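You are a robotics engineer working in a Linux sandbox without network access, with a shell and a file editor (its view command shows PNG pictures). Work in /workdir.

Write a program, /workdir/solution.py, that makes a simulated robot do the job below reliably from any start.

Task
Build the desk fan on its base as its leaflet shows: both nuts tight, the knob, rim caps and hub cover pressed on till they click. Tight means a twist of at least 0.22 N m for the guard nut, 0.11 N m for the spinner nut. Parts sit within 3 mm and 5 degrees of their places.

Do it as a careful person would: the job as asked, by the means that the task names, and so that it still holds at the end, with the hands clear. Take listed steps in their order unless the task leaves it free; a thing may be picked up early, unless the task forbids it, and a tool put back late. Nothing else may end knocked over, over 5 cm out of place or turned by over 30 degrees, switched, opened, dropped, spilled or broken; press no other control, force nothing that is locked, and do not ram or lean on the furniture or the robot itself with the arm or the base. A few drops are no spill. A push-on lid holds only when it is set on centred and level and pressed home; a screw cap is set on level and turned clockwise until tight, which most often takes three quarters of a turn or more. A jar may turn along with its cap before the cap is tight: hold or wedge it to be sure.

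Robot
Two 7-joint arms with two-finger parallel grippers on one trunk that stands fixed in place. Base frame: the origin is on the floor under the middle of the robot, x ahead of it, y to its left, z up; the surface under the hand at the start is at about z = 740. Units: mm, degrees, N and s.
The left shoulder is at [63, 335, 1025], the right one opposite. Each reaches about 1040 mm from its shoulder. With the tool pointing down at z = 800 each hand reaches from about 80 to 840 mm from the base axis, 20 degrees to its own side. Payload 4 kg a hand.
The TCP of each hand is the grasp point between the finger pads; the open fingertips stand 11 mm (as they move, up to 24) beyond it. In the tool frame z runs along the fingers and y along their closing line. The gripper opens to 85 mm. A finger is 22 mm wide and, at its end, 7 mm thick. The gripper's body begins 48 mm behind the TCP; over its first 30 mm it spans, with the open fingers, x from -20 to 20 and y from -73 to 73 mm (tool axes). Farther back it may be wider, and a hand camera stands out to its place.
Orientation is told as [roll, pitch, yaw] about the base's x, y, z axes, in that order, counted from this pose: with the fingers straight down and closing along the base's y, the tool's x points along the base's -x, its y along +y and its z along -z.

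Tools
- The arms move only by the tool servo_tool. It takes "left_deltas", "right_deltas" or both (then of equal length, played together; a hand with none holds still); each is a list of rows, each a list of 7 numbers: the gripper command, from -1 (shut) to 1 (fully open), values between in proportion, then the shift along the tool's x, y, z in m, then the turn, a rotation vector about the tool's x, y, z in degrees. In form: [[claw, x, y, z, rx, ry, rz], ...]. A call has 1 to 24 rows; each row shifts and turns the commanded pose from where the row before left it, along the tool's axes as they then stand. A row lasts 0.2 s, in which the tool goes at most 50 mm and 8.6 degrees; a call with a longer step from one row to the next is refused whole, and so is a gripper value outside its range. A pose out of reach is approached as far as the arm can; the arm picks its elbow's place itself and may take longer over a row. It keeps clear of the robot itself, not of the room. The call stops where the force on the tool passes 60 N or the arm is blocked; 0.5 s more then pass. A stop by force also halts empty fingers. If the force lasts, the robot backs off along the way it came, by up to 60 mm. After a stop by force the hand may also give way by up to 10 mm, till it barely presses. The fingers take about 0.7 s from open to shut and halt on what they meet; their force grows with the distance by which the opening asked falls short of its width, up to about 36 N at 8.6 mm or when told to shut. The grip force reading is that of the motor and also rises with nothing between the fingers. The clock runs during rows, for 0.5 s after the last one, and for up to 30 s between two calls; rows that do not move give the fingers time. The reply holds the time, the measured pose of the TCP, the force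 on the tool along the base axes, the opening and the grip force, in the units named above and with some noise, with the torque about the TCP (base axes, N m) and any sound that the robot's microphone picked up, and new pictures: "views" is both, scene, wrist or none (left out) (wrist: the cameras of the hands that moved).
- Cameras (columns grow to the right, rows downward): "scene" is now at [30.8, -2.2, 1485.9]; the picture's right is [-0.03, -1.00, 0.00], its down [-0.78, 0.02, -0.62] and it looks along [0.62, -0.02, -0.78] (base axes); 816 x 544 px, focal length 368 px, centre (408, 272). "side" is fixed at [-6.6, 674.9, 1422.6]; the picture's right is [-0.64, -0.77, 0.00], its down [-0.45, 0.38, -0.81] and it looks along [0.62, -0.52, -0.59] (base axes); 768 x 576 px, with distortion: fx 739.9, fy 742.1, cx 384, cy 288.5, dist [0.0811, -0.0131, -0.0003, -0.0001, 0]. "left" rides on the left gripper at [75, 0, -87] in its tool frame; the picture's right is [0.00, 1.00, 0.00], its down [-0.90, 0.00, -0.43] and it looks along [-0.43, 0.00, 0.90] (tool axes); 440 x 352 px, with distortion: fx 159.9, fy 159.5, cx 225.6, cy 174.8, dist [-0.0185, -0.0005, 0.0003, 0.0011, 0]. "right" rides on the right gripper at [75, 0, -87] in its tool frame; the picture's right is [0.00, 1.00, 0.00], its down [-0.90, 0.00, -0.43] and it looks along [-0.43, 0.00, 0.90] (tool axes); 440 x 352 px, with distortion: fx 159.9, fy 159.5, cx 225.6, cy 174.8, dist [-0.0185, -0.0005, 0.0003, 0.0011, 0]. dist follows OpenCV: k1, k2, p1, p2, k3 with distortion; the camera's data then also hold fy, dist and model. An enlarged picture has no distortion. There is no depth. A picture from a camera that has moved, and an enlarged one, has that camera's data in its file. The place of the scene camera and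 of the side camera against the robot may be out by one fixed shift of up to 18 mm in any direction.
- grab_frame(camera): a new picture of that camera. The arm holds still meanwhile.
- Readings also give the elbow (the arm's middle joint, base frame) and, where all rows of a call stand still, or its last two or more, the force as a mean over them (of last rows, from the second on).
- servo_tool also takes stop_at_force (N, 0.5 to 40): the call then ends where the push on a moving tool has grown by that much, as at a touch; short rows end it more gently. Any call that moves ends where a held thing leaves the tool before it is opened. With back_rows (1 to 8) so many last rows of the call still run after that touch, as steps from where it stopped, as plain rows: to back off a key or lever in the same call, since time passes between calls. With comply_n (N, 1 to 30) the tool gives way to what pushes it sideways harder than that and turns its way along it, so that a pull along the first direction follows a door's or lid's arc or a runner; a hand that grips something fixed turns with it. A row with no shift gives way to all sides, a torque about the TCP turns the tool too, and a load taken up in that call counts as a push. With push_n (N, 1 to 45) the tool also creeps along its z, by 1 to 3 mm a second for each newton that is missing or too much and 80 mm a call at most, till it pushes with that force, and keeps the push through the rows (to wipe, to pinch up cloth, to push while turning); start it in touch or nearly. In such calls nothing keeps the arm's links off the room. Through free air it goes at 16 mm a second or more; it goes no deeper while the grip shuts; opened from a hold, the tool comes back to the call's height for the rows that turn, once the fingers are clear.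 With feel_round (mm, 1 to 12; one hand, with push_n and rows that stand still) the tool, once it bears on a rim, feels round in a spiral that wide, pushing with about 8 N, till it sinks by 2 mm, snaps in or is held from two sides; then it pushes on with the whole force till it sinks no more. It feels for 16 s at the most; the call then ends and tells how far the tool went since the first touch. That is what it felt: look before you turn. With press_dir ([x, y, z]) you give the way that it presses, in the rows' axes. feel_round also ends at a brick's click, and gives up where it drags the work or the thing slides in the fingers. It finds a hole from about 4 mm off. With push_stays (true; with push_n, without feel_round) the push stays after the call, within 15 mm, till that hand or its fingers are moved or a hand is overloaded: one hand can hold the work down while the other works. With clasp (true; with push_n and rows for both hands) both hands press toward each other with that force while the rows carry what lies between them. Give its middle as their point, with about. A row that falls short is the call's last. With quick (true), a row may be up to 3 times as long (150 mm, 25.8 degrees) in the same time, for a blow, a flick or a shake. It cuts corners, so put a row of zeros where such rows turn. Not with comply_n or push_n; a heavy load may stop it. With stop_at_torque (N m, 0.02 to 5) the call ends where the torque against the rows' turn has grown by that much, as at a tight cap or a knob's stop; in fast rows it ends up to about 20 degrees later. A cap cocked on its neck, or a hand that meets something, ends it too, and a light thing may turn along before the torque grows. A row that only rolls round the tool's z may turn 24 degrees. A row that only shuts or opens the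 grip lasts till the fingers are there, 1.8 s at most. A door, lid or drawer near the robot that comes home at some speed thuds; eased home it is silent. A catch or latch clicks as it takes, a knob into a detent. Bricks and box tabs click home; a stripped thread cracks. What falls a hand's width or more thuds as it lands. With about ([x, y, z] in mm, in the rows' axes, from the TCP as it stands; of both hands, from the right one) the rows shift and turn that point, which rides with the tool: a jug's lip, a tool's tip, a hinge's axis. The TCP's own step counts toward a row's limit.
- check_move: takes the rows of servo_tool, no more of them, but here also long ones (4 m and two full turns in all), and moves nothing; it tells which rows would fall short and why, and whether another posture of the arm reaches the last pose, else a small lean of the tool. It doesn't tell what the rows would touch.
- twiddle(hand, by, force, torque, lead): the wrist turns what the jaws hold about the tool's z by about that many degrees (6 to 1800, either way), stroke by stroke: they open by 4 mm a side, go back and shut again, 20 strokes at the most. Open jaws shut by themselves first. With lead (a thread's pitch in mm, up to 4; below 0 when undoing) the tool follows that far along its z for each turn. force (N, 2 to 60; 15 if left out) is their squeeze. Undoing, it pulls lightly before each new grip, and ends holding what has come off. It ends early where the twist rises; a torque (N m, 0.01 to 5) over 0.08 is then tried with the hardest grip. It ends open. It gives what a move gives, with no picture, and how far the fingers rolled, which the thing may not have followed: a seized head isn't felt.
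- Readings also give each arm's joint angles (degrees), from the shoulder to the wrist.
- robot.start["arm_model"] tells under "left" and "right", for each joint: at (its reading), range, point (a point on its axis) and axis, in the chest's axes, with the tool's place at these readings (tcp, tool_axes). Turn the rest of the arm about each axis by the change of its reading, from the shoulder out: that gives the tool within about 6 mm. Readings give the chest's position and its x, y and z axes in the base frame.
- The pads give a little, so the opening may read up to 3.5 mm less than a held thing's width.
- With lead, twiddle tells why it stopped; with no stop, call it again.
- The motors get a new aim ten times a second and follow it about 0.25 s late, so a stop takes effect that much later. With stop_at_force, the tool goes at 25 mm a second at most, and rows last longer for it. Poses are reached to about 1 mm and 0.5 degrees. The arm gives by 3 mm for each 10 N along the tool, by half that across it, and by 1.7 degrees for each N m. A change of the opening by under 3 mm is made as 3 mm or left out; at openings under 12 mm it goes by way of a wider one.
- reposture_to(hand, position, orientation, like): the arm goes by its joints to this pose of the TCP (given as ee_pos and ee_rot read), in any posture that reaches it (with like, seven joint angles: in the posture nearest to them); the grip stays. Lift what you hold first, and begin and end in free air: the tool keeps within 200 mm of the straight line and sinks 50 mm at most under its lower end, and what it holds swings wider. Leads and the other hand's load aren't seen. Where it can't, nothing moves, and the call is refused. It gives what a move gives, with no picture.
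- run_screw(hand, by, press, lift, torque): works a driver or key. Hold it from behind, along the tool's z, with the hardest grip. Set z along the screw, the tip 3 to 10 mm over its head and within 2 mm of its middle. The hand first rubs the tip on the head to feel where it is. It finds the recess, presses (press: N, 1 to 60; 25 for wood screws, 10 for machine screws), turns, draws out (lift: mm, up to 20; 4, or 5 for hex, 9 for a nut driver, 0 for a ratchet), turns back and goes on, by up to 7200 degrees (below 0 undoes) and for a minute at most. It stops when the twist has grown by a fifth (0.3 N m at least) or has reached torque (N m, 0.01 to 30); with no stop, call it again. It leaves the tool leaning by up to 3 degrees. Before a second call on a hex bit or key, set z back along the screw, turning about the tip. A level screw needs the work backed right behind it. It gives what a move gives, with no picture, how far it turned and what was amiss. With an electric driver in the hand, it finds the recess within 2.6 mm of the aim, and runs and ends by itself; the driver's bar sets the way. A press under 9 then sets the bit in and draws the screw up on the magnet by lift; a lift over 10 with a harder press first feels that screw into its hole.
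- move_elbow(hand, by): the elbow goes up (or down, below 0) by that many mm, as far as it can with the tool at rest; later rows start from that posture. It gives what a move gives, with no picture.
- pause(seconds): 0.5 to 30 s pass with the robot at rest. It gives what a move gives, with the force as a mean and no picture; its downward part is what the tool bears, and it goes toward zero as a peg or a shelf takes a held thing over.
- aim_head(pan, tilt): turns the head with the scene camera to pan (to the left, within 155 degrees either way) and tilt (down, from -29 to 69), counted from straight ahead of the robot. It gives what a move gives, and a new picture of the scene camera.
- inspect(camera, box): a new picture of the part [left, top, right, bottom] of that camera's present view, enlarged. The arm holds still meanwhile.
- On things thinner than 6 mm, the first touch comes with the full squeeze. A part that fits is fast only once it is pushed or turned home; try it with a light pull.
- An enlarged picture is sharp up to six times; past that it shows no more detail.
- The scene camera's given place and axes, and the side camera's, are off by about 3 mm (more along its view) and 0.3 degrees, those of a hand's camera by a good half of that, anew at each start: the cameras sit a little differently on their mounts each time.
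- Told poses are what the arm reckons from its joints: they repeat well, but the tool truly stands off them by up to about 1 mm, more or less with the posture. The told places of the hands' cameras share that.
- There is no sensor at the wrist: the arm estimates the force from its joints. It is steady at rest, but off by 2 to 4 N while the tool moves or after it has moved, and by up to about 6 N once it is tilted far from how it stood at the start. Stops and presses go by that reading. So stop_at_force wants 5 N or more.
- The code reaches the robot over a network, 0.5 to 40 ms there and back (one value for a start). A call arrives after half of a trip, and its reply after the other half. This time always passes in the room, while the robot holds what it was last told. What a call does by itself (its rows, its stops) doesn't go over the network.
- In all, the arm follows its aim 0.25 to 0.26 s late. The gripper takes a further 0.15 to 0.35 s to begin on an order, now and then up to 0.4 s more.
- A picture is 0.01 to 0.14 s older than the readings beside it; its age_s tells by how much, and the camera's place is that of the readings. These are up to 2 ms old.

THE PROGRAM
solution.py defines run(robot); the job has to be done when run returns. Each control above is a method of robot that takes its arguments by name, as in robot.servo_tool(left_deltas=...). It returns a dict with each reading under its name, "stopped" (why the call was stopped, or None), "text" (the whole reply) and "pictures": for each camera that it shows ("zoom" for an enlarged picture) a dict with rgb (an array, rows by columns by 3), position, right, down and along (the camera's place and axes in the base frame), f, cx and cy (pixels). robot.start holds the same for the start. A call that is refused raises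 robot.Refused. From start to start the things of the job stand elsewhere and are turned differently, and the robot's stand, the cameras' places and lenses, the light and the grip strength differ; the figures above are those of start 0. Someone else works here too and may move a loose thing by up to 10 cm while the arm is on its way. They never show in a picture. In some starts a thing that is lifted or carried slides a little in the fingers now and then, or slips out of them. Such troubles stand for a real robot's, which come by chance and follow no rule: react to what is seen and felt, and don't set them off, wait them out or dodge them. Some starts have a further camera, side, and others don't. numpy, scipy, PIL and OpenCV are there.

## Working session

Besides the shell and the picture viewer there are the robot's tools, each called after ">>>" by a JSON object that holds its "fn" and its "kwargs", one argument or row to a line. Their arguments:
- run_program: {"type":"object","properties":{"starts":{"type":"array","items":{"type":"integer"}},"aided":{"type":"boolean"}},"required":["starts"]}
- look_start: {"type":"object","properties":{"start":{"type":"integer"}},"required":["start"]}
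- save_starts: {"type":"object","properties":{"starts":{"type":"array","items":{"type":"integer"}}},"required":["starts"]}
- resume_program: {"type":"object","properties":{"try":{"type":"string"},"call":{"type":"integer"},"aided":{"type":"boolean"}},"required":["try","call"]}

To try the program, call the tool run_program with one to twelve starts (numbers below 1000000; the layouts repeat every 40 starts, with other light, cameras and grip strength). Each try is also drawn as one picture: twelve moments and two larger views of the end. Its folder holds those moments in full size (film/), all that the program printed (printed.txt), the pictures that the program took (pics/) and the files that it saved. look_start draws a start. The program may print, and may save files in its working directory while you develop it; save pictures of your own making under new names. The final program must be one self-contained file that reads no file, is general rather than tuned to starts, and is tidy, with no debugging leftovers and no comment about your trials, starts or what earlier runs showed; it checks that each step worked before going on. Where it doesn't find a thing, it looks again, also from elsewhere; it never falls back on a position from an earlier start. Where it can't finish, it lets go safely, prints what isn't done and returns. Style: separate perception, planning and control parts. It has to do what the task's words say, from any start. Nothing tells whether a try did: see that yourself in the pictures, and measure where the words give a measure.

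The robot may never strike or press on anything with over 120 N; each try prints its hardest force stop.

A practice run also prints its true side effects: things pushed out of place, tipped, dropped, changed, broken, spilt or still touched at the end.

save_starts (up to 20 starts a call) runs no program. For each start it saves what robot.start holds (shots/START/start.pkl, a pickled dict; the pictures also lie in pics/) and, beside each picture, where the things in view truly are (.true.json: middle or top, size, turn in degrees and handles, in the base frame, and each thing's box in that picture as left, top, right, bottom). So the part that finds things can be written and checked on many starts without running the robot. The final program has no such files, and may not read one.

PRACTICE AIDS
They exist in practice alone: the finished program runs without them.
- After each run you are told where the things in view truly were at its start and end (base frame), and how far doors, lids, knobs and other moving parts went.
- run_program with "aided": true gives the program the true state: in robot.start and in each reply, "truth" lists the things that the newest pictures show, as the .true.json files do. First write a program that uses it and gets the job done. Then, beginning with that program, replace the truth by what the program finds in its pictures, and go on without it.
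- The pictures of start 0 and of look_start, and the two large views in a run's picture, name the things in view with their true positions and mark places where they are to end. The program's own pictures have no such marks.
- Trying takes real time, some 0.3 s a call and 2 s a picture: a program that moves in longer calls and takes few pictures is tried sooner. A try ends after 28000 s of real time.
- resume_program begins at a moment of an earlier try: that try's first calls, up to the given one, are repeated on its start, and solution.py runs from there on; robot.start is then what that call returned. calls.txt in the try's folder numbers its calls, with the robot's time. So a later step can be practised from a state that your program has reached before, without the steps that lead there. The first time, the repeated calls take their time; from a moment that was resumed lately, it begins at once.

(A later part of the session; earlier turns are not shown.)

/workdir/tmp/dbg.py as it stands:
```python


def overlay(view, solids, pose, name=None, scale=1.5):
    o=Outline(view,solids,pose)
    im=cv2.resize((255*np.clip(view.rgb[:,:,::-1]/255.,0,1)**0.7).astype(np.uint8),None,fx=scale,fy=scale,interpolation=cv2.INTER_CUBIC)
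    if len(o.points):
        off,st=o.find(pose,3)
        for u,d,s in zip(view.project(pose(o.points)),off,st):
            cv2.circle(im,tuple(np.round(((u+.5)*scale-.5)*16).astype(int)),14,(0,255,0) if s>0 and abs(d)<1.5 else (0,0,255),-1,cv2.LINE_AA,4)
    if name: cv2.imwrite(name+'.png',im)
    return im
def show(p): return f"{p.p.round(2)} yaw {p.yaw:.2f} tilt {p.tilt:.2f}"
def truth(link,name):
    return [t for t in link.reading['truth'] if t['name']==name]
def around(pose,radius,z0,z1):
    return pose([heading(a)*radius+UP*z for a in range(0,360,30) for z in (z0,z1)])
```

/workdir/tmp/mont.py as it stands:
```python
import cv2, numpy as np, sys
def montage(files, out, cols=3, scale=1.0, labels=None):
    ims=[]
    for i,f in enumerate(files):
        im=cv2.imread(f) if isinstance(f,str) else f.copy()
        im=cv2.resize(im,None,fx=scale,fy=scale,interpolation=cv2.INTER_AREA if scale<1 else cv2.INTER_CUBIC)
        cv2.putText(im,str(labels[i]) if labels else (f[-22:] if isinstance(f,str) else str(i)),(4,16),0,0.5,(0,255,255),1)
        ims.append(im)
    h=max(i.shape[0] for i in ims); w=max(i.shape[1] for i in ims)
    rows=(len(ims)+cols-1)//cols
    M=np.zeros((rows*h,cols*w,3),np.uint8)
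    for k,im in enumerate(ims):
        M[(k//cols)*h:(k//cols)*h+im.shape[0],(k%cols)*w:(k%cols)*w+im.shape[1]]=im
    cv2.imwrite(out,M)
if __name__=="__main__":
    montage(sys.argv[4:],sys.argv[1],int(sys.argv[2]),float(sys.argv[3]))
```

>>> {"fn": "run_program", "kwargs": {
  "starts": [0],
  "aided": true
}}

```text
start 0: the program ran to its end; ended at 123 s after 94 calls; force stops 0; side effects: dfan nut is still touched; picture: runs/009_start0/film.png
truly, at the start (base frame, mm): desk fan base middle [599.0, 59.0, 818.0], turned -82.0 degrees; pegged fan guard middle [623.0, 307.0, 770.0], turned -82.0 degrees; fan propeller middle [545.0, -171.0, 757.0], turned -91.0 degrees; domed fan guard middle [640.0, -323.0, 767.0], turned -91.0 degrees; guard nut middle [657.0, 453.0, 750.0], turned -82.0 degrees; spinner nut middle [587.0, 443.0, 751.0], turned -82.0 degrees; rim cap middle [480.0, 371.0, 751.0], turned -82.0 degrees; rim cap middle [487.0, 322.0, 751.0], turned -82.0 degrees; rim cap middle [495.0, 273.0, 751.0], turned -82.0 degrees; rim cap middle [502.0, 223.0, 751.0], turned -82.0 degrees; hub cover middle [711.0, -127.0, 752.0], turned -105.0 degrees; fan speed knob middle [474.0, 429.0, 752.0], turned 113.0 degrees; fan nuts tray middle [587.0, 342.0, 745.0], turned -82.0 degrees; fan blade tray middle [599.0, -250.0, 745.0], turned -91.0 degrees; teal t-shirt middle [864.0, 193.0, 788.0], its own corners (two of the hem, then the upper outer ends) [[770.0, 184.0, 749.0], [874.0, 212.0, 746.0], [783.0, 64.0, 756.0], [795.0, 252.0, 745.0]], the middle of its top edge [974.0, 160.0, 749.0], 12% lying open; laundry tub middle [872.0, 170.0, 782.0], turned -90.0 degrees
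truly, at the end (base frame, mm): desk fan base middle [449.0, 38.0, 818.0], turned -82.0 degrees; pegged fan guard middle [479.0, 43.0, 866.0], turned -82.0 degrees; fan propeller middle [545.0, -171.0, 757.0], turned -91.0 degrees; domed fan guard middle [640.0, -323.0, 767.0], turned -91.0 degrees; guard nut middle [479.0, 43.0, 857.0], turned -81.0 degrees; spinner nut middle [587.0, 443.0, 751.0], turned -82.0 degrees; rim cap middle [480.0, 371.0, 751.0], turned -82.0 degrees; rim cap middle [487.0, 322.0, 751.0], turned -82.0 degrees; rim cap middle [495.0, 273.0, 751.0], turned -82.0 degrees; rim cap middle [502.0, 223.0, 751.0], turned -82.0 degrees; hub cover middle [711.0, -127.0, 752.0], turned -105.0 degrees; fan speed knob middle [376.0, 27.0, 777.0], turned 81.0 degrees; fan blade tray middle [599.0, -250.0, 745.0], turned -91.0 degrees; fan nuts tray middle [587.0, 342.0, 745.0], turned -82.0 degrees; stock card middle [90.0, -567.0, 851.0], turned -176.0 degrees; teal t-shirt middle [864.0, 193.0, 788.0], its own corners (two of the hem, then the upper outer ends) [[770.0, 184.0, 749.0], [874.0, 212.0, 746.0], [783.0, 64.0, 756.0], [795.0, 252.0, 745.0]], the middle of its top edge [974.0, 160.0, 749.0], 12% lying open
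[543.7 296.  791.1] rot [ 0.1 -0.3 98.9] F [ 1.3 -0.8  2.2] T [0.05 0.3  0.14] w 4.7 []
lifted t 87.9 p [544.1 295.9 851.5] rot [ 0.2 -0.2 99. ] F [-0.4 -0.4 -1.9] T [-0.03 -0.05  0.06] w 4.7 []
  fit pegged guard [621.23 308.28 806.6 ] yaw -79.92 tilt 0.82 0.5 0.89 495
  grasp [  1.69 -79.93  44.96] -> [ -0.   -78.27  44.63] [-0.63 -0.48 -1.34]
   truth [('pegged fan guard', [622.0, 308.0, 830.0], -80.0, 0, [804.0, 856.0])]
  fit pegged guard [479.42  43.47 909.63] yaw -81.29 tilt 0.12 0.56 0.87 494
  grasp [ -0.   -78.27  44.63] -> [ -0.32 -78.43  45.06] [-0.05  0.11 -0.23]
  fit pegged guard [478.74  43.28 864.9 ] yaw -81.28 tilt 0.15 0.55 0.86 499
  grasp [ -0.32 -78.43  45.06] -> [ -0.15 -78.32  45.08] [ 0.   -0.04 -0.01]
  fit base [479.68  41.88 739.86] yaw -173.26 tilt 0.07 0.28 0.47 133
above t 95.9 p [401.5  33.6 890.2] rot [-0.5  0.1 97.3] F [-0.4 -1.4  1.7] T [-0.04 -0.03  0.3 ] w 4.7 []
[-0.41 -1.2   5.52] yaw 90.12 tilt 0.05
down t 98.2 p [401.3  32.8 886.1] rot [-0.6  0.  97.3] F [ 0.5 -0.6  2. ] T [-0.17  0.01  0.17] w 4.7 ["stopped in row 9 (left hand): the force on the tool changed by as much as was asked; the commanded pose now lies on the row's line, as far along as the tool got"]
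[-0.18 -0.51  1.56] yaw 90.12 tilt 0.17
  fit pegged guard [479.61  42.6  841.33] yaw -172.37 tilt 0.52 0.44 0.9 844
[-0.3  -0.13  1.05] yaw -0.87 tilt 0.57
   truth [('desk fan base', [449.0, 38.0, 818.0], -82.0, 0, [740.0, 897.0]), ('pegged fan guard', [479.0, 42.0, 866.0], -83.0, 0, [840.0, 892.0])]
  fit guard nut [656.88 453.22 746.19] yaw -81.30 tilt 0.02 0.47 0.65 327
gripped t 111.9 p [656.9 453.  771. ] rot [-0.2  0.1 89.9] F [ 0.6 -0.3  1.9] T [0.1  0.36 0.31] w 45.6 []
  fit guard nut [657.07 453.24 795.68] yaw -81.20 tilt 0.47 0.55 0.72 298
  grasp [-0.27  0.11 24.81] -> [-0.39 -0.08 25.22] [-0.23  0.39 -0.1 ]
  fit guard nut [480.03  42.95 907.62] yaw -81.10 tilt 0.12 0.58 0.75 306
  grasp [-0.39 -0.08 25.22] -> [ 0.04 -0.41 24.88] [-0.06 -0.23  0.01]
above t 120.4 p [478.7  42.4 885.1] rot [-0.5 -0.2 90. ] F [1.  0.6 1.8] T [-0.1   0.16  0.33] w 45.6 []
[-0.01823276  0.01620705  1.9367038 ]
down t 122.8 p [479.5  42.2 877.3] rot [-0.6 -0.1 90. ] F [ 0.9 -0.2  2.4] T [-0.23  0.15  0.31] w 45.3 ["stopped in row 9 (left hand): the force on the tool changed by as much as was asked; the commanded pose now lies on the row's line, as far along as the tool got"]
[ -0.8   0.3 112.1]
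   truth [('guard nut', [479.0, 43.0, 857.0], -81.0, 0, [850.0, 863.0])]
```

```bash
cd /workdir; R=$(ls -d runs/* | tail -1); head -c 3500 $R/printed.txt; python3 tmp/mont.py tmp/m.png 4 0.72 $R/o*.png; tail -1 $R/calls.txt
```

```text
mount [-0.64 -0.67  0.29] [-0.04 -0.04 -0.01] [629.82  63.85 740.02] yaw -171.49 tilt 0.01
  fit base [479.24  42.37 740.28] yaw -171.50 tilt 0.06 0.49 0.91 387
  fit knob [473.92 428.92 745.61] yaw 108.29 tilt 0.01 0.58 0.74 175
gripped t 56.5 p [473.9 430.3 771.1] rot [ 0.2 -0.2 59.8] F [ 1.6 -0.3  1.2] T [0.08 0.28 0.11] w 27.6 []
  fit knob [473.18 428.48 796.13] yaw 108.59 tilt 1.57 0.59 0.91 105
  grasp [ 1.27 -0.8  25.48] -> [ 1.5  -0.08 24.96] [-0.07 -1.56 -0.2 ]
  fit knob [375.58  27.33 809.71] yaw 76.69 tilt 1.47 0.37 0.83 106
  grasp [ 1.5  -0.08 24.96] -> [ 0.94  0.08 25.72] [ 0.93 -1.15  0.2 ]
  fit base [480.07  42.97 740.28] yaw -171.83 tilt 0.06 0.35 0.84 70
above t 66.2 p [377.4  27.8 808.7] rot [ 1.2  2.4 28.2] F [ 1.  -0.6  0.8] T [0.18 0.31 0.02] w 27.6 []
[0.39714462 0.58967849 2.66461778]
push6 t 68.7 p [377.4  27.6 796.8] rot [ 1.2  2.4 28.2] F [ 1.4 -0.4  2.5] T [-0.01  0.25  0.18] w 27.6 ["stopped in row 10 (left hand): the force on the tool changed by as much as was asked; the commanded pose now lies on the row's line, as far along as the tool got"]
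  knob z [105.   -0.3  30.8]
   truth [('fan speed knob', [376.0, 27.0, 778.0], 81.0, 3, [769.0, 787.0])]
push10 t 70.4 p [377.5  27.6 796.7] rot [ 1.2  2.4 28.5] F [ 0.7 -0.3  3.2] T [0.16 0.16 0.21] w 27.6 ["stopped in row 4 (left hand): the force on the tool changed by as much as was asked; the commanded pose now lies on the row's line, as far along as the tool got"]
  knob z [104.9  -0.3  30.7]
   truth [('fan speed knob', [376.0, 27.0, 778.0], 81.0, 3, [769.0, 787.0])]
push20 t 71.7 p [377.2  27.4 796.3] rot [ 1.2  2.2 28.5] F [-1.4  2.  14.7] T [0.26 0.18 0.21] w 27.6 []
  knob z [105.2  -0.2  30.3]
   truth [('fan speed knob', [376.0, 27.0, 777.0], 81.0, 3, [768.0, 786.0])]
push30 t 72.5 p [377.2  27.4 796.3] rot [ 1.2  2.2 28.5] F [-1.4  2.1 14.6] T [0.24 0.17 0.2 ] w 27.6 []
  knob z [105.2  -0.2  30.3]
   truth [('fan speed knob', [376.0, 27.0, 777.0], 81.0, 3, [768.0, 786.0])]
  fit knob [375.09  27.5  770.09] yaw -171.51 tilt 1.54 0.44 0.72 165
   truth [('desk fan base', [449.0, 38.0, 818.0], -82.0, 0, [740.0, 897.0]), ('fan speed knob', [376.0, 27.0, 777.0], 81.0, 0, [769.0, 785.0])]
  fit pegged guard [622.81 306.92 745.99] yaw -81.36 tilt 0.02 0.54 0.95 1024
gripped t 86.3 p [543.7 296.  791.1] rot [ 0.1 -0.3 98.9] F [ 1.3 -0.8  2.2] T [0.05 0.3  0.14] w 4.7 []
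lifted t 87.9 p [544.1 295.9 851.5] rot [ 0.2 -0.2 99. ] F [-0.4 -0.4 -1.9] T [-0.03 -0.05  0.06] w 4.7 []
  fit pegged guard [621.23 308.28 806.6 ] yaw -79.92 tilt 0.82 0.5 0.89 495
  grasp [  1.69 -79.93  44.96] -> [ -0.   -78.27  44.63] [-0.63 -0.48 -1.34]
   truth [('pegged fan guard', [622.0, 308.0, 830.0], -80.0, 0, [804.0, 856.0])]
  fit pegged guard [479.42  43.47 909.63] yaw -81.29 tilt 0.12 0.56 0.87 494
  grasp [ -0.   -78.27  44.63] -> [ -0.32 -78.43  45.06] [-0.05  0.11 -0.23]
  fit pegged guard [478.74  43.28 864.9 ] yaw -81.28 tilt 0.15 0.55 0.86 499
  grasp [ -0.32 -78.43  45.06] -> [ -0.15 -78.32  45.08] [ 0.   -0.04 -0.01]
  fit base [479.68  41.88 739.86] yaw -173.26 tilt 0.07 0.28 0.47 133
above t 95.9 p [401.5  33.6 890.2] rot [-0.5  0.1 97.3] F [-0.4 -1.4  1.7] T [-0.04 -0.03  0.3 ] w 4.7 []
[-0.41 -1.2   5.52] yaw 90.12 tilt 0.05
down t 98.2 p [401.3  32.8 886.1] rot [-0.6  0.  97.3] F [ 0.5 -0.6  2. ] T [-0.17  0.01  0.17] w 4.7 ["stopped in row 9 (left hand): the force on the tool changed by as much as was asked; the commanded pose now lies on the row's line, as far a94 122.9 s inspect
```

View /workdir/tmp/m.png

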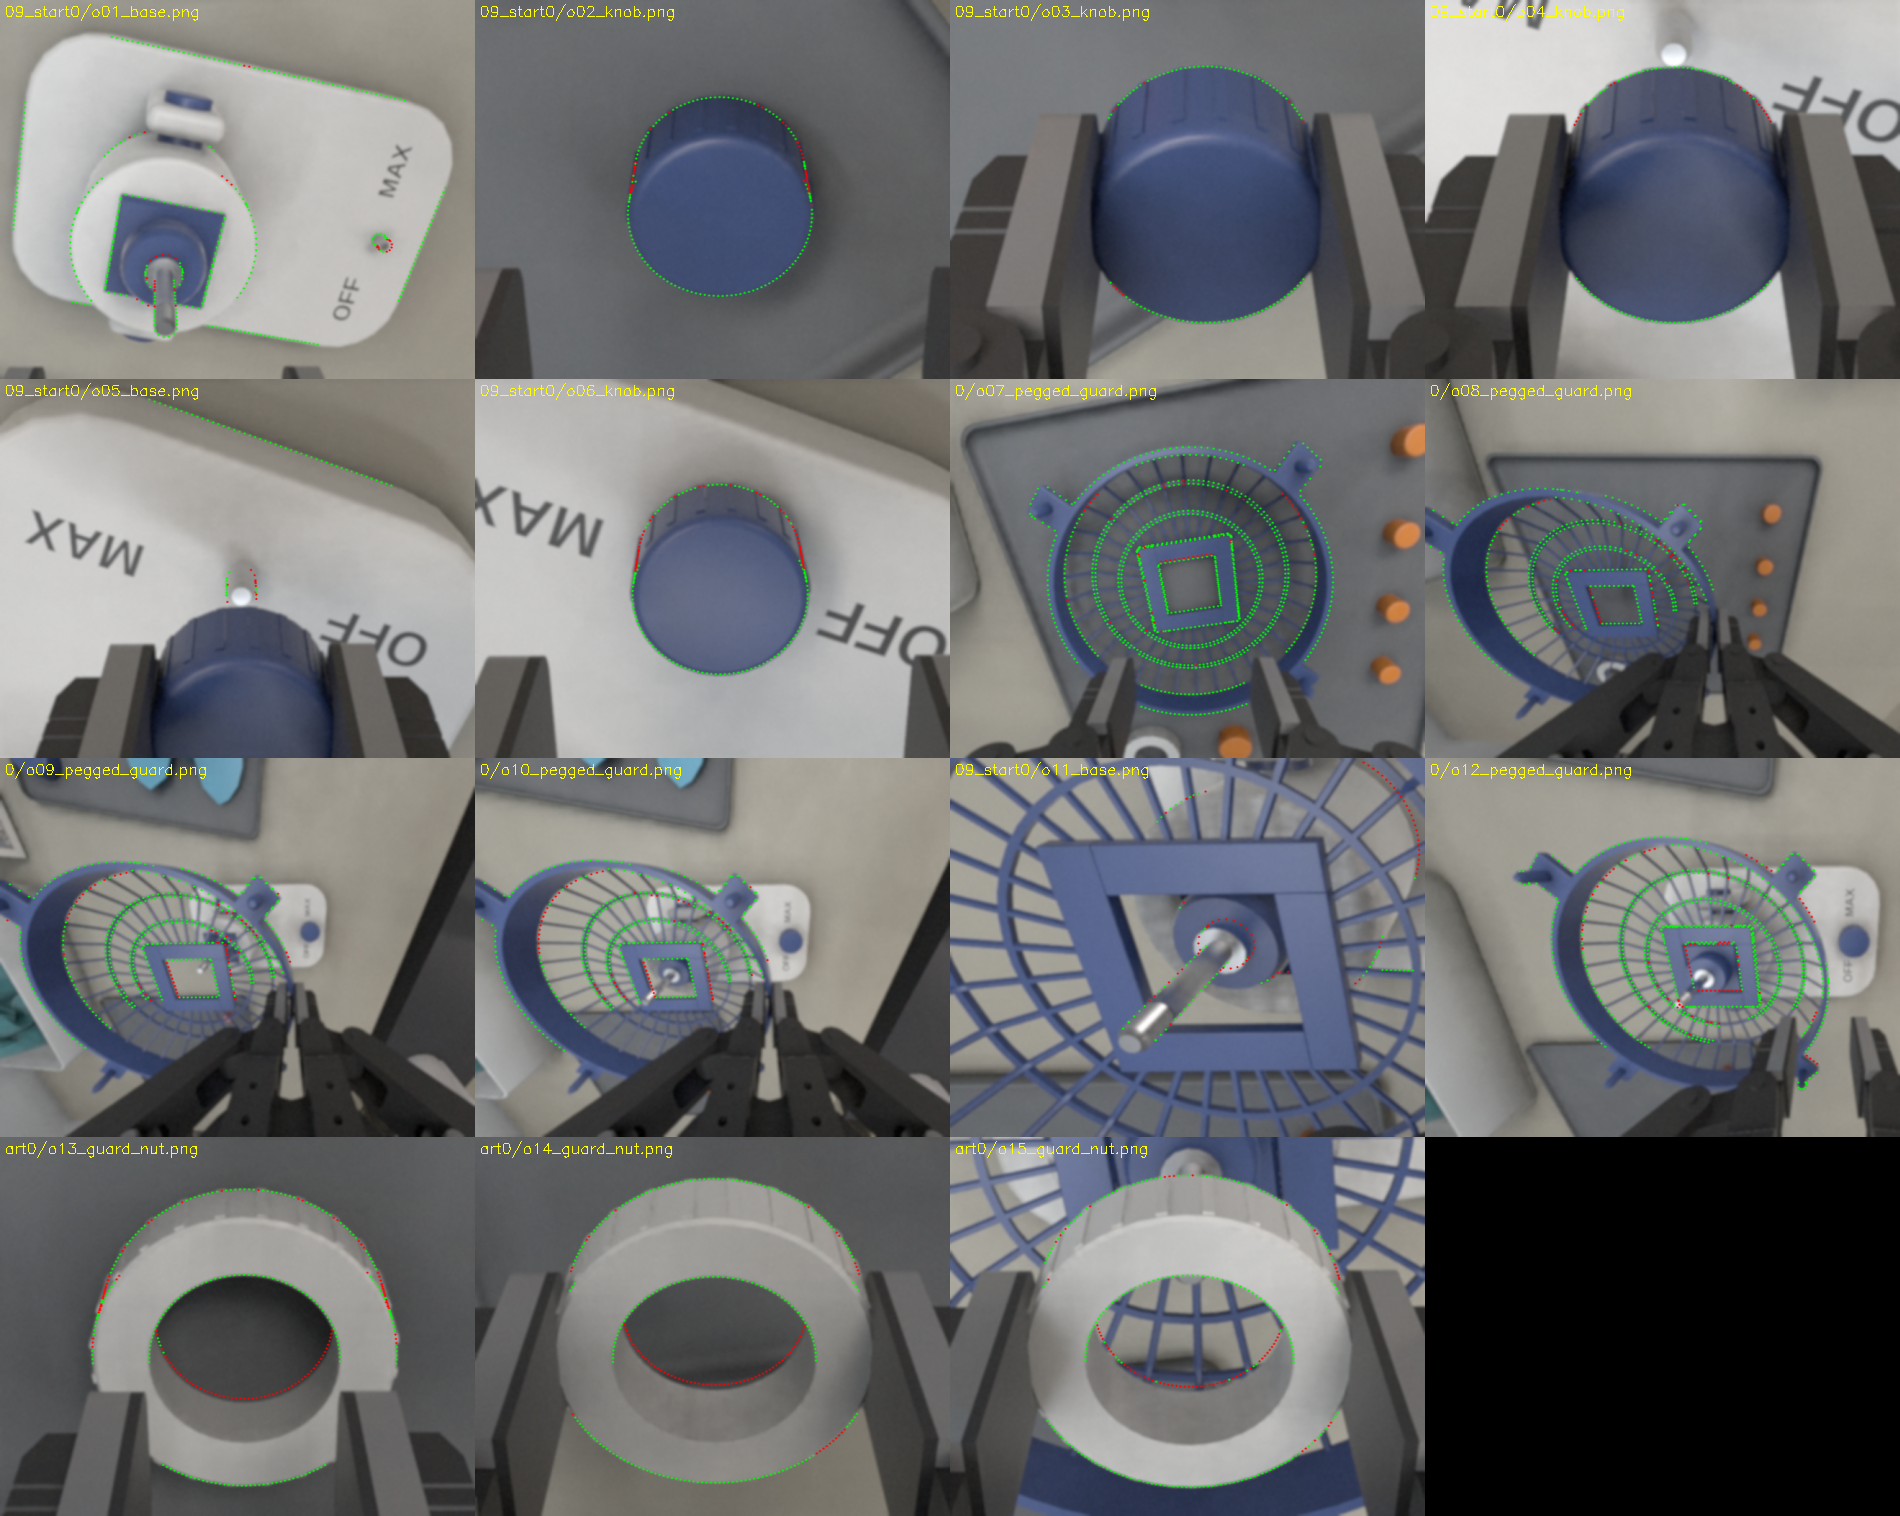

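```bash
cd /workdir && ls -la . src tmp runs && cat mk.sh
```

```text
.:
total 80
drwxr-xr-x  9 agent agent  4096 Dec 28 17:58 .
drwxr-xr-x 22 root  root   4096 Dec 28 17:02 ..
drwxr-xr-x  2 agent agent  4096 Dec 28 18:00 __pycache__
-rwxr-xr-x  1 agent agent   235 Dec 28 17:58 mk.sh
drwxr-xr-x  2 agent agent  4096 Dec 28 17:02 pics
drwxr-xr-x  9 agent agent  4096 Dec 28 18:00 runs
drwxr-xr-x 42 agent agent  4096 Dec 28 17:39 shots
-rw-r--r--  1 agent agent 34213 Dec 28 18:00 solution.py
drwxr-xr-x  2 agent agent  4096 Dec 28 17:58 src
drwxr-xr-x  3 agent agent  4096 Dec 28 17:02 start0
drwxr-xr-x  2 agent agent  4096 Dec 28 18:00 tmp

runs:
total 36
drwxr-xr-x 9 agent agent 4096 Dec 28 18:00 .
drwxr-xr-x 9 agent agent 4096 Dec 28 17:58 ..
drwxr-xr-x 4 agent agent 4096 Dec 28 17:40 003_start0
drwxr-xr-x 4 agent agent 4096 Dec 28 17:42 004_start0
drwxr-xr-x 4 agent agent 4096 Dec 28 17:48 005_start0
drwxr-xr-x 4 agent agent 4096 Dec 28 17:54 006_start0
drwxr-xr-x 4 agent agent 4096 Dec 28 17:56 007_start12
drwxr-xr-x 4 agent agent 4096 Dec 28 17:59 008_start0
drwxr-xr-x 4 agent agent 4096 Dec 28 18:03 009_start0

src:
total 44
drwxr-xr-x 2 agent agent  4096 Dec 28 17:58 .
drwxr-xr-x 9 agent agent  4096 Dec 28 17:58 ..
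-rw-r--r-- 1 agent agent  2137 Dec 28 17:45 a_head.py
-rw-r--r-- 1 agent agent  4987 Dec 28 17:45 b_solids.py
-rw-r--r-- 1 agent agent  2900 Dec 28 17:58 c_parts.py
-rw-r--r-- 1 agent agent 10582 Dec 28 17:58 d_fit.py
-rw-r--r-- 1 agent agent  6977 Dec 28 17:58 g_control.py

tmp:
total 7144
drwxr-xr-x 2 agent agent    4096 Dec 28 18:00 .
drwxr-xr-x 9 agent agent    4096 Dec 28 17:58 ..
-rw-r--r-- 1 agent agent    1912 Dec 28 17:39 base_lib.py
-rw-r--r-- 1 agent agent     814 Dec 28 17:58 dbg.py
-rw-r--r-- 1 agent agent     810 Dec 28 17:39 e1.py
-rw-r--r-- 1 agent agent    1661 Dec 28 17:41 e2.py
-rw-r--r-- 1 agent agent    1976 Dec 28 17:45 e3.py
-rw-r--r-- 1 agent agent    1619 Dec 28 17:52 e4.py
-rw-r--r-- 1 agent agent     849 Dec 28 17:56 e5.py
-rw-r--r-- 1 agent agent    1913 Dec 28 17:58 e6.py
-rw-r--r-- 1 agent agent    3145 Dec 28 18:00 e7.py
-rw-r--r-- 1 agent agent    1081 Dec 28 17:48 g1.py
-rw-r--r-- 1 agent agent    1108 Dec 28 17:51 g2.py
-rw-r--r-- 1 agent agent     915 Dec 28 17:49 g3.py
-rw-r--r-- 1 agent agent    1758 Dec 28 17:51 g4.py
-rw-r--r-- 1 agent agent    5374 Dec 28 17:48 geo.py
-rw-r--r-- 1 agent agent 2939882 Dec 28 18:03 m.png
-rw-r--r-- 1 agent agent 2410278 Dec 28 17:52 m2.png
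-rw-r--r-- 1 agent agent     828 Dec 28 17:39 mont.py
-rw-r--r-- 1 agent agent  289771 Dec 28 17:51 o_cap.png
-rw-r--r-- 1 agent agent  310957 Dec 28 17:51 o_gn.png
-rw-r--r-- 1 agent agent  331176 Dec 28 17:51 o_hub.png
-rw-r--r-- 1 agent agent  293600 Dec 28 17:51 o_knob.png
-rw-r--r-- 1 agent agent  335707 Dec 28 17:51 o_prop.png
-rw-r--r-- 1 agent agent  308281 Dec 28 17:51 o_sn.png
-rw-r--r-- 1 agent agent    1570 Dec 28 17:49 p1.pkl
-rw-r--r-- 1 agent agent     631 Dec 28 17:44 tri.py
-rw-r--r-- 1 agent agent    2671 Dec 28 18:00 x.py
#!/bin/bash
# mk.sh [test file]: concatenates the sources into solution.py
cd /workdir; if [ -n "$1" ]; then cat src/[a-y]_*.py tmp/dbg.py "$@" > solution.py; else cat src/[a-z]_*.py > solution.py; fi
python3 -m py_compile solution.py
```

```bash
cd /workdir && cat src/a_head.py src/b_solids.py src/c_parts.py
```

```text
"""Builds the desk fan on its base, in the order of its leaflet.

Layout: geometry helpers, the shapes of the parts, perception, planning,
control, and the job itself. Lengths are in mm, angles in degrees, forces in N.
"""
import cv2
import numpy as np
from scipy import ndimage
from scipy.spatial.transform import Rotation


# ============================================================================
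# Geometry
# ============================================================================

UP = np.array([0.0, 0.0, 1.0])
FINGERS_DOWN = np.diag([-1.0, 1.0, -1.0])


def unit(v):
    v = np.asarray(v, float)
    return v / np.maximum(np.linalg.norm(v, axis=-1, keepdims=True), 1e-9)


def turn(rotvec):
    return Rotation.from_rotvec(np.asarray(rotvec, float), degrees=True).as_matrix()


def rotvec_of(matrix):
    return Rotation.from_matrix(matrix).as_rotvec(degrees=True)


def wrap(angle, period=360.0):
    return (angle + period / 2) % period - period / 2


def heading(angle):
    return np.array([np.cos(np.radians(angle)), np.sin(np.radians(angle)), 0.0])


def bearing(v):
    return float(np.degrees(np.arctan2(v[1], v[0])))


class Pose:
    """A rigid placement: rotation R, then shift p."""

    def __init__(self, p=(0, 0, 0), R=None):
        self.p = np.array(p, float)
        self.R = np.eye(3) if R is None else np.array(R, float)

    @staticmethod
    def level(p, yaw=0.0):
        return Pose(p, turn(UP * yaw))

    def __matmul__(self, other):
        return Pose(self.p + self.R @ other.p, self.R @ other.R)

    def __call__(self, points):
        return np.asarray(points, float) @ self.R.T + self.p

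    def inverse(self):
        return Pose(-self.R.T @ self.p, self.R.T)

    def shifted(self, shift):
        return Pose(self.p + shift, self.R)

    def nudged(self, step):
        """Shifted by step[:3] and turned about its own origin by step[3:]."""
        return Pose(self.p + step[:3], turn(step[3:]) @ self.R)

    @property
    def yaw(self):
        return bearing(self.R[:, 0])

    @property
    def tilt(self):
        return float(np.degrees(np.arccos(np.clip(self.R[2, 2], -1, 1))))


# ============================================================================
# Shapes. A part is a list of solids in its own frame, z up from its foot.
# A solid gives its outline (points, tangents, outward hints, edge rounding)
# and the distance at which rays enter it.
# ============================================================================

NOTHING, WHITE, NAVY, AZURE, ORANGE, STEEL, HAND = range(7)


def _slab(start, rays, low, high):
    """The stretch of each ray in which one coordinate lies between two bounds."""
    rays = np.where(np.abs(rays) < 1e-9, 1e-9, rays)
    a, b = (low - start) / rays, (high - start) / rays
    return np.minimum(a, b), np.maximum(a, b)


def _within_radius(start, rays, radius):
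    """The stretch of each ray that lies within a radius of the z axis."""
    a = np.maximum((rays[:, :2] ** 2).sum(1), 1e-12)
    b = rays[:, :2] @ start[:2]
    square = b * b - a * (start[:2] @ start[:2] - radius ** 2)
    root = np.sqrt(np.maximum(square, 0))
    return (np.where(square > 0, (-b - root) / a, np.inf),
            np.where(square > 0, (-b + root) / a, -np.inf))


def _ring(radius, spacing):
    count = int(max(12, 2 * np.pi * radius / spacing))
    angles = np.arange(count) * 2 * np.pi / count
    outward = np.stack([np.cos(angles), np.sin(angles), 0 * angles], 1)
    return outward, np.cross(UP, outward)


def _line(a, b, outward, rounding, spacing):
    count = int(max(2, np.linalg.norm(b - a) / spacing))
    points = a + np.outer((np.arange(count) + 0.5) / count, b - a)
    return points, np.tile(unit(b - a), (count, 1)), np.tile(outward, (count, 1)), rounding


class Tube:
    """An upright cylinder, with a bore if it has one."""

    def __init__(self, tone, radius, z0, z1, bore=0.0, at=(0, 0), rounding=0.0, sharp=True):
        self.tone, self.radius, self.z0, self.z1 = tone, radius, z0, z1
        self.bore, self.rounding, self.sharp = bore, rounding, sharp
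        self.at = np.array([at[0], at[1], 0.0])

    def outline(self, eye, spacing):
        b = self.rounding
        for z, side in ((self.z1 - b, 1), (self.z0 + b, -1)):
            out, along = _ring(self.radius, spacing)
            yield self.at + out * (self.radius - b) + UP * z, along, out + side * UP, b
        if self.bore:
            for z, side in ((self.z1, 1), (self.z0, -1)):
                out, along = _ring(self.bore, spacing)
                yield self.at + out * self.bore + UP * z, along, side * UP - out, 0.0
        to_eye = eye - self.at
        reach = np.hypot(*to_eye[:2])
        if reach > self.radius:
            for side in (1, -1):
                out = heading(bearing(to_eye) + side * np.degrees(np.arccos(self.radius / reach)))
                foot = self.at + out * self.radius
                yield _line(foot + UP * (self.z0 + b), foot + UP * (self.z1 - b), out, 0.0, spacing)

    def hit(self, eye, rays):
        start = eye - self.at
        z_in, z_out = _slab(start[2], rays[:, 2], self.z0, self.z1)
        r_in, r_out = _within_radius(start, rays, self.radius)
        near, far = np.maximum(z_in, r_in), np.minimum(z_out, r_out)
        if self.bore:
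            b_in, b_out = _within_radius(start, rays, self.bore)
            near = np.where((b_in < near) & (near < b_out), b_out, near)
        return np.where((near < far) & (far > 0), near, np.inf)


class Block:
    """An upright box, turned by yaw; corner is the length cut from each edge's ends."""

    def __init__(self, tone, half, z0, z1, at=(0, 0), yaw=0.0, rounding=0.0, corner=0.0,
                 sharp=True):
        self.tone, self.rounding, self.corner, self.sharp = tone, rounding, corner, sharp
        self.half = np.array([half[0], half[1], (z1 - z0) / 2])
        self.pose = Pose.level([at[0], at[1], (z0 + z1) / 2], yaw)

    def outline(self, eye, spacing):
        half = self.half - self.rounding
        for axis in (0, 1):
            along = np.eye(3)[axis] * (half[axis] - self.corner)
            for side in (1, -1):
                for level in (1, -1):
                    out = np.eye(3)[1 - axis] * side + UP * level
                    yield _line(self.pose(out * half - along), self.pose(out * half + along),
                                self.pose.R @ out, self.rounding, spacing)

    def hit(self, eye, rays):
        near, far = _slab(self.pose.inverse()(eye), rays @ self.pose.R, -self.half, self.half)
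        near, far = near.max(1), far.min(1)
        return np.where((near < far) & (far > 0), near, np.inf)


class Wire:
    """A level ring of round wire."""

    def __init__(self, tone, radius, z, gauge):
        self.tone, self.radius, self.z, self.gauge, self.sharp = tone, radius, z, gauge, True
        self.hit = Tube(tone, radius + gauge, z - gauge / 2, z + gauge / 2, radius - gauge).hit

    def outline(self, eye, spacing):
        out, along = _ring(self.radius, spacing)
        for side in (1, -1):
            yield out * self.radius + UP * self.z, along, out * side, self.gauge


class Part:
    """What is known of a part: its solids, and where the fingers take it."""

    def __init__(self, name, solids, radius, height, period=0.0):
        self.name, self.solids, self.radius, self.height = name, solids, radius, height
        self.period = period        # it looks the same after this turn; 0 for a round part


def _plug(name, tone, radius, height, bore=0.0, rounding=1.2):
    return Part(name, [Tube(tone, radius, 0, height, bore, rounding=rounding)], radius, height)


PEG_CIRCLE = 90.0
PEG_ANGLES = (45, 135, 225, 315)
SPINDLE = np.array([105.5, 0.0, 0.0])

BASE = Part("base", [
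    Block(WHITE, (97, 62), 0, 28, at=(31, 0), rounding=1.5, corner=30),
    Tube(STEEL, 3, 28, 40, at=SPINDLE, rounding=2),
    Tube(WHITE, 33, 45, 100, rounding=2),
    Block(WHITE, (15, 5), 28, 86, at=(0, 43), sharp=False),
    Block(WHITE, (15, 5), 28, 86, at=(0, -43), sharp=False),
    Block(NAVY, (9, 52), 62, 80, sharp=False),
    Block(NAVY, (18, 18), 100, 102.5, rounding=0.3),
    Tube(NAVY, 13.7, 102.5, 118, rounding=1.5),
    Tube(STEEL, 6, 118, 121),
    Tube(STEEL, 3, 121, 157, rounding=1),
], 130, 157, 360)

REAR_GUARD = Part("pegged guard", [
    Tube(NAVY, 81, 18, 36, bore=77.7), Wire(NAVY, 47, 2.3, 1), Wire(NAVY, 64, 2.3, 1),
    *[Block(NAVY, (5.75, 30), 0, 4, at=heading(a) * 24.25, yaw=a) for a in (0, 90, 180, 270)],
    *[Block(NAVY, (9, 7.8), 30, 36, at=heading(a) * 89, yaw=a, rounding=0.5) for a in PEG_ANGLES],
    *[Tube(NAVY, 2.9, 36, 51.5, at=heading(a) * PEG_CIRCLE, rounding=2) for a in PEG_ANGLES],
], 98, 52, 90)

DOME = Part("domed guard", [
    Tube(WHITE, 81, 0, 16, bore=77.7), Wire(WHITE, 40, 33, 1), Wire(WHITE, 62, 33, 1),
    Tube(WHITE, 21, 32, 34), Tube(WHITE, 14.2, 34, 47, rounding=0.5),
    *[Tube(WHITE, 9.4, 0, 6, 3.5, heading(a) * PEG_CIRCLE, 0.5) for a in PEG_ANGLES],
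], 100, 47, 90)

PROPELLER = Part("propeller", [Tube(AZURE, 18.9, 0, 26, bore=3.25, rounding=0.5)], 70, 26, 120)
KNOB = _plug("knob", NAVY, 13.9, 16)
GUARD_NUT = _plug("guard nut", WHITE, 23, 13, bore=14.4, rounding=0.5)
SPINNER = _plug("spinner nut", ORANGE, 12.9, 15)
RIM_CAP = _plug("rim cap", ORANGE, 7.5, 15.3)
HUB_COVER = _plug("hub cover", NAVY, 20.9, 17.2)


def fingertip(opening):
    """How far the fingertips stand beyond the TCP."""
    return float(np.sqrt(57.0 ** 2 - ((opening - 11) / 2) ** 2) - 32.3)


def hand_solids(opening):
    """The gripper in the tool frame, a little oversize."""
    tip, half = fingertip(opening), opening / 2
    solids = [Block(HAND, (22, 45), -90, -44, sharp=False)]
    for side in (1, -1):
        solids += [
            Block(HAND, (12, 6), tip - 38, tip + 0.7, at=(0, side * (half + 5.3)), sharp=False),
            Block(HAND, (15, 12), tip - 45, tip - 14, at=(0, side * (half + 15)), sharp=False),
            Block(HAND, (21, 35), -80, tip - 40, at=(0, side * (half + 33)), sharp=False)]
    return solids
```

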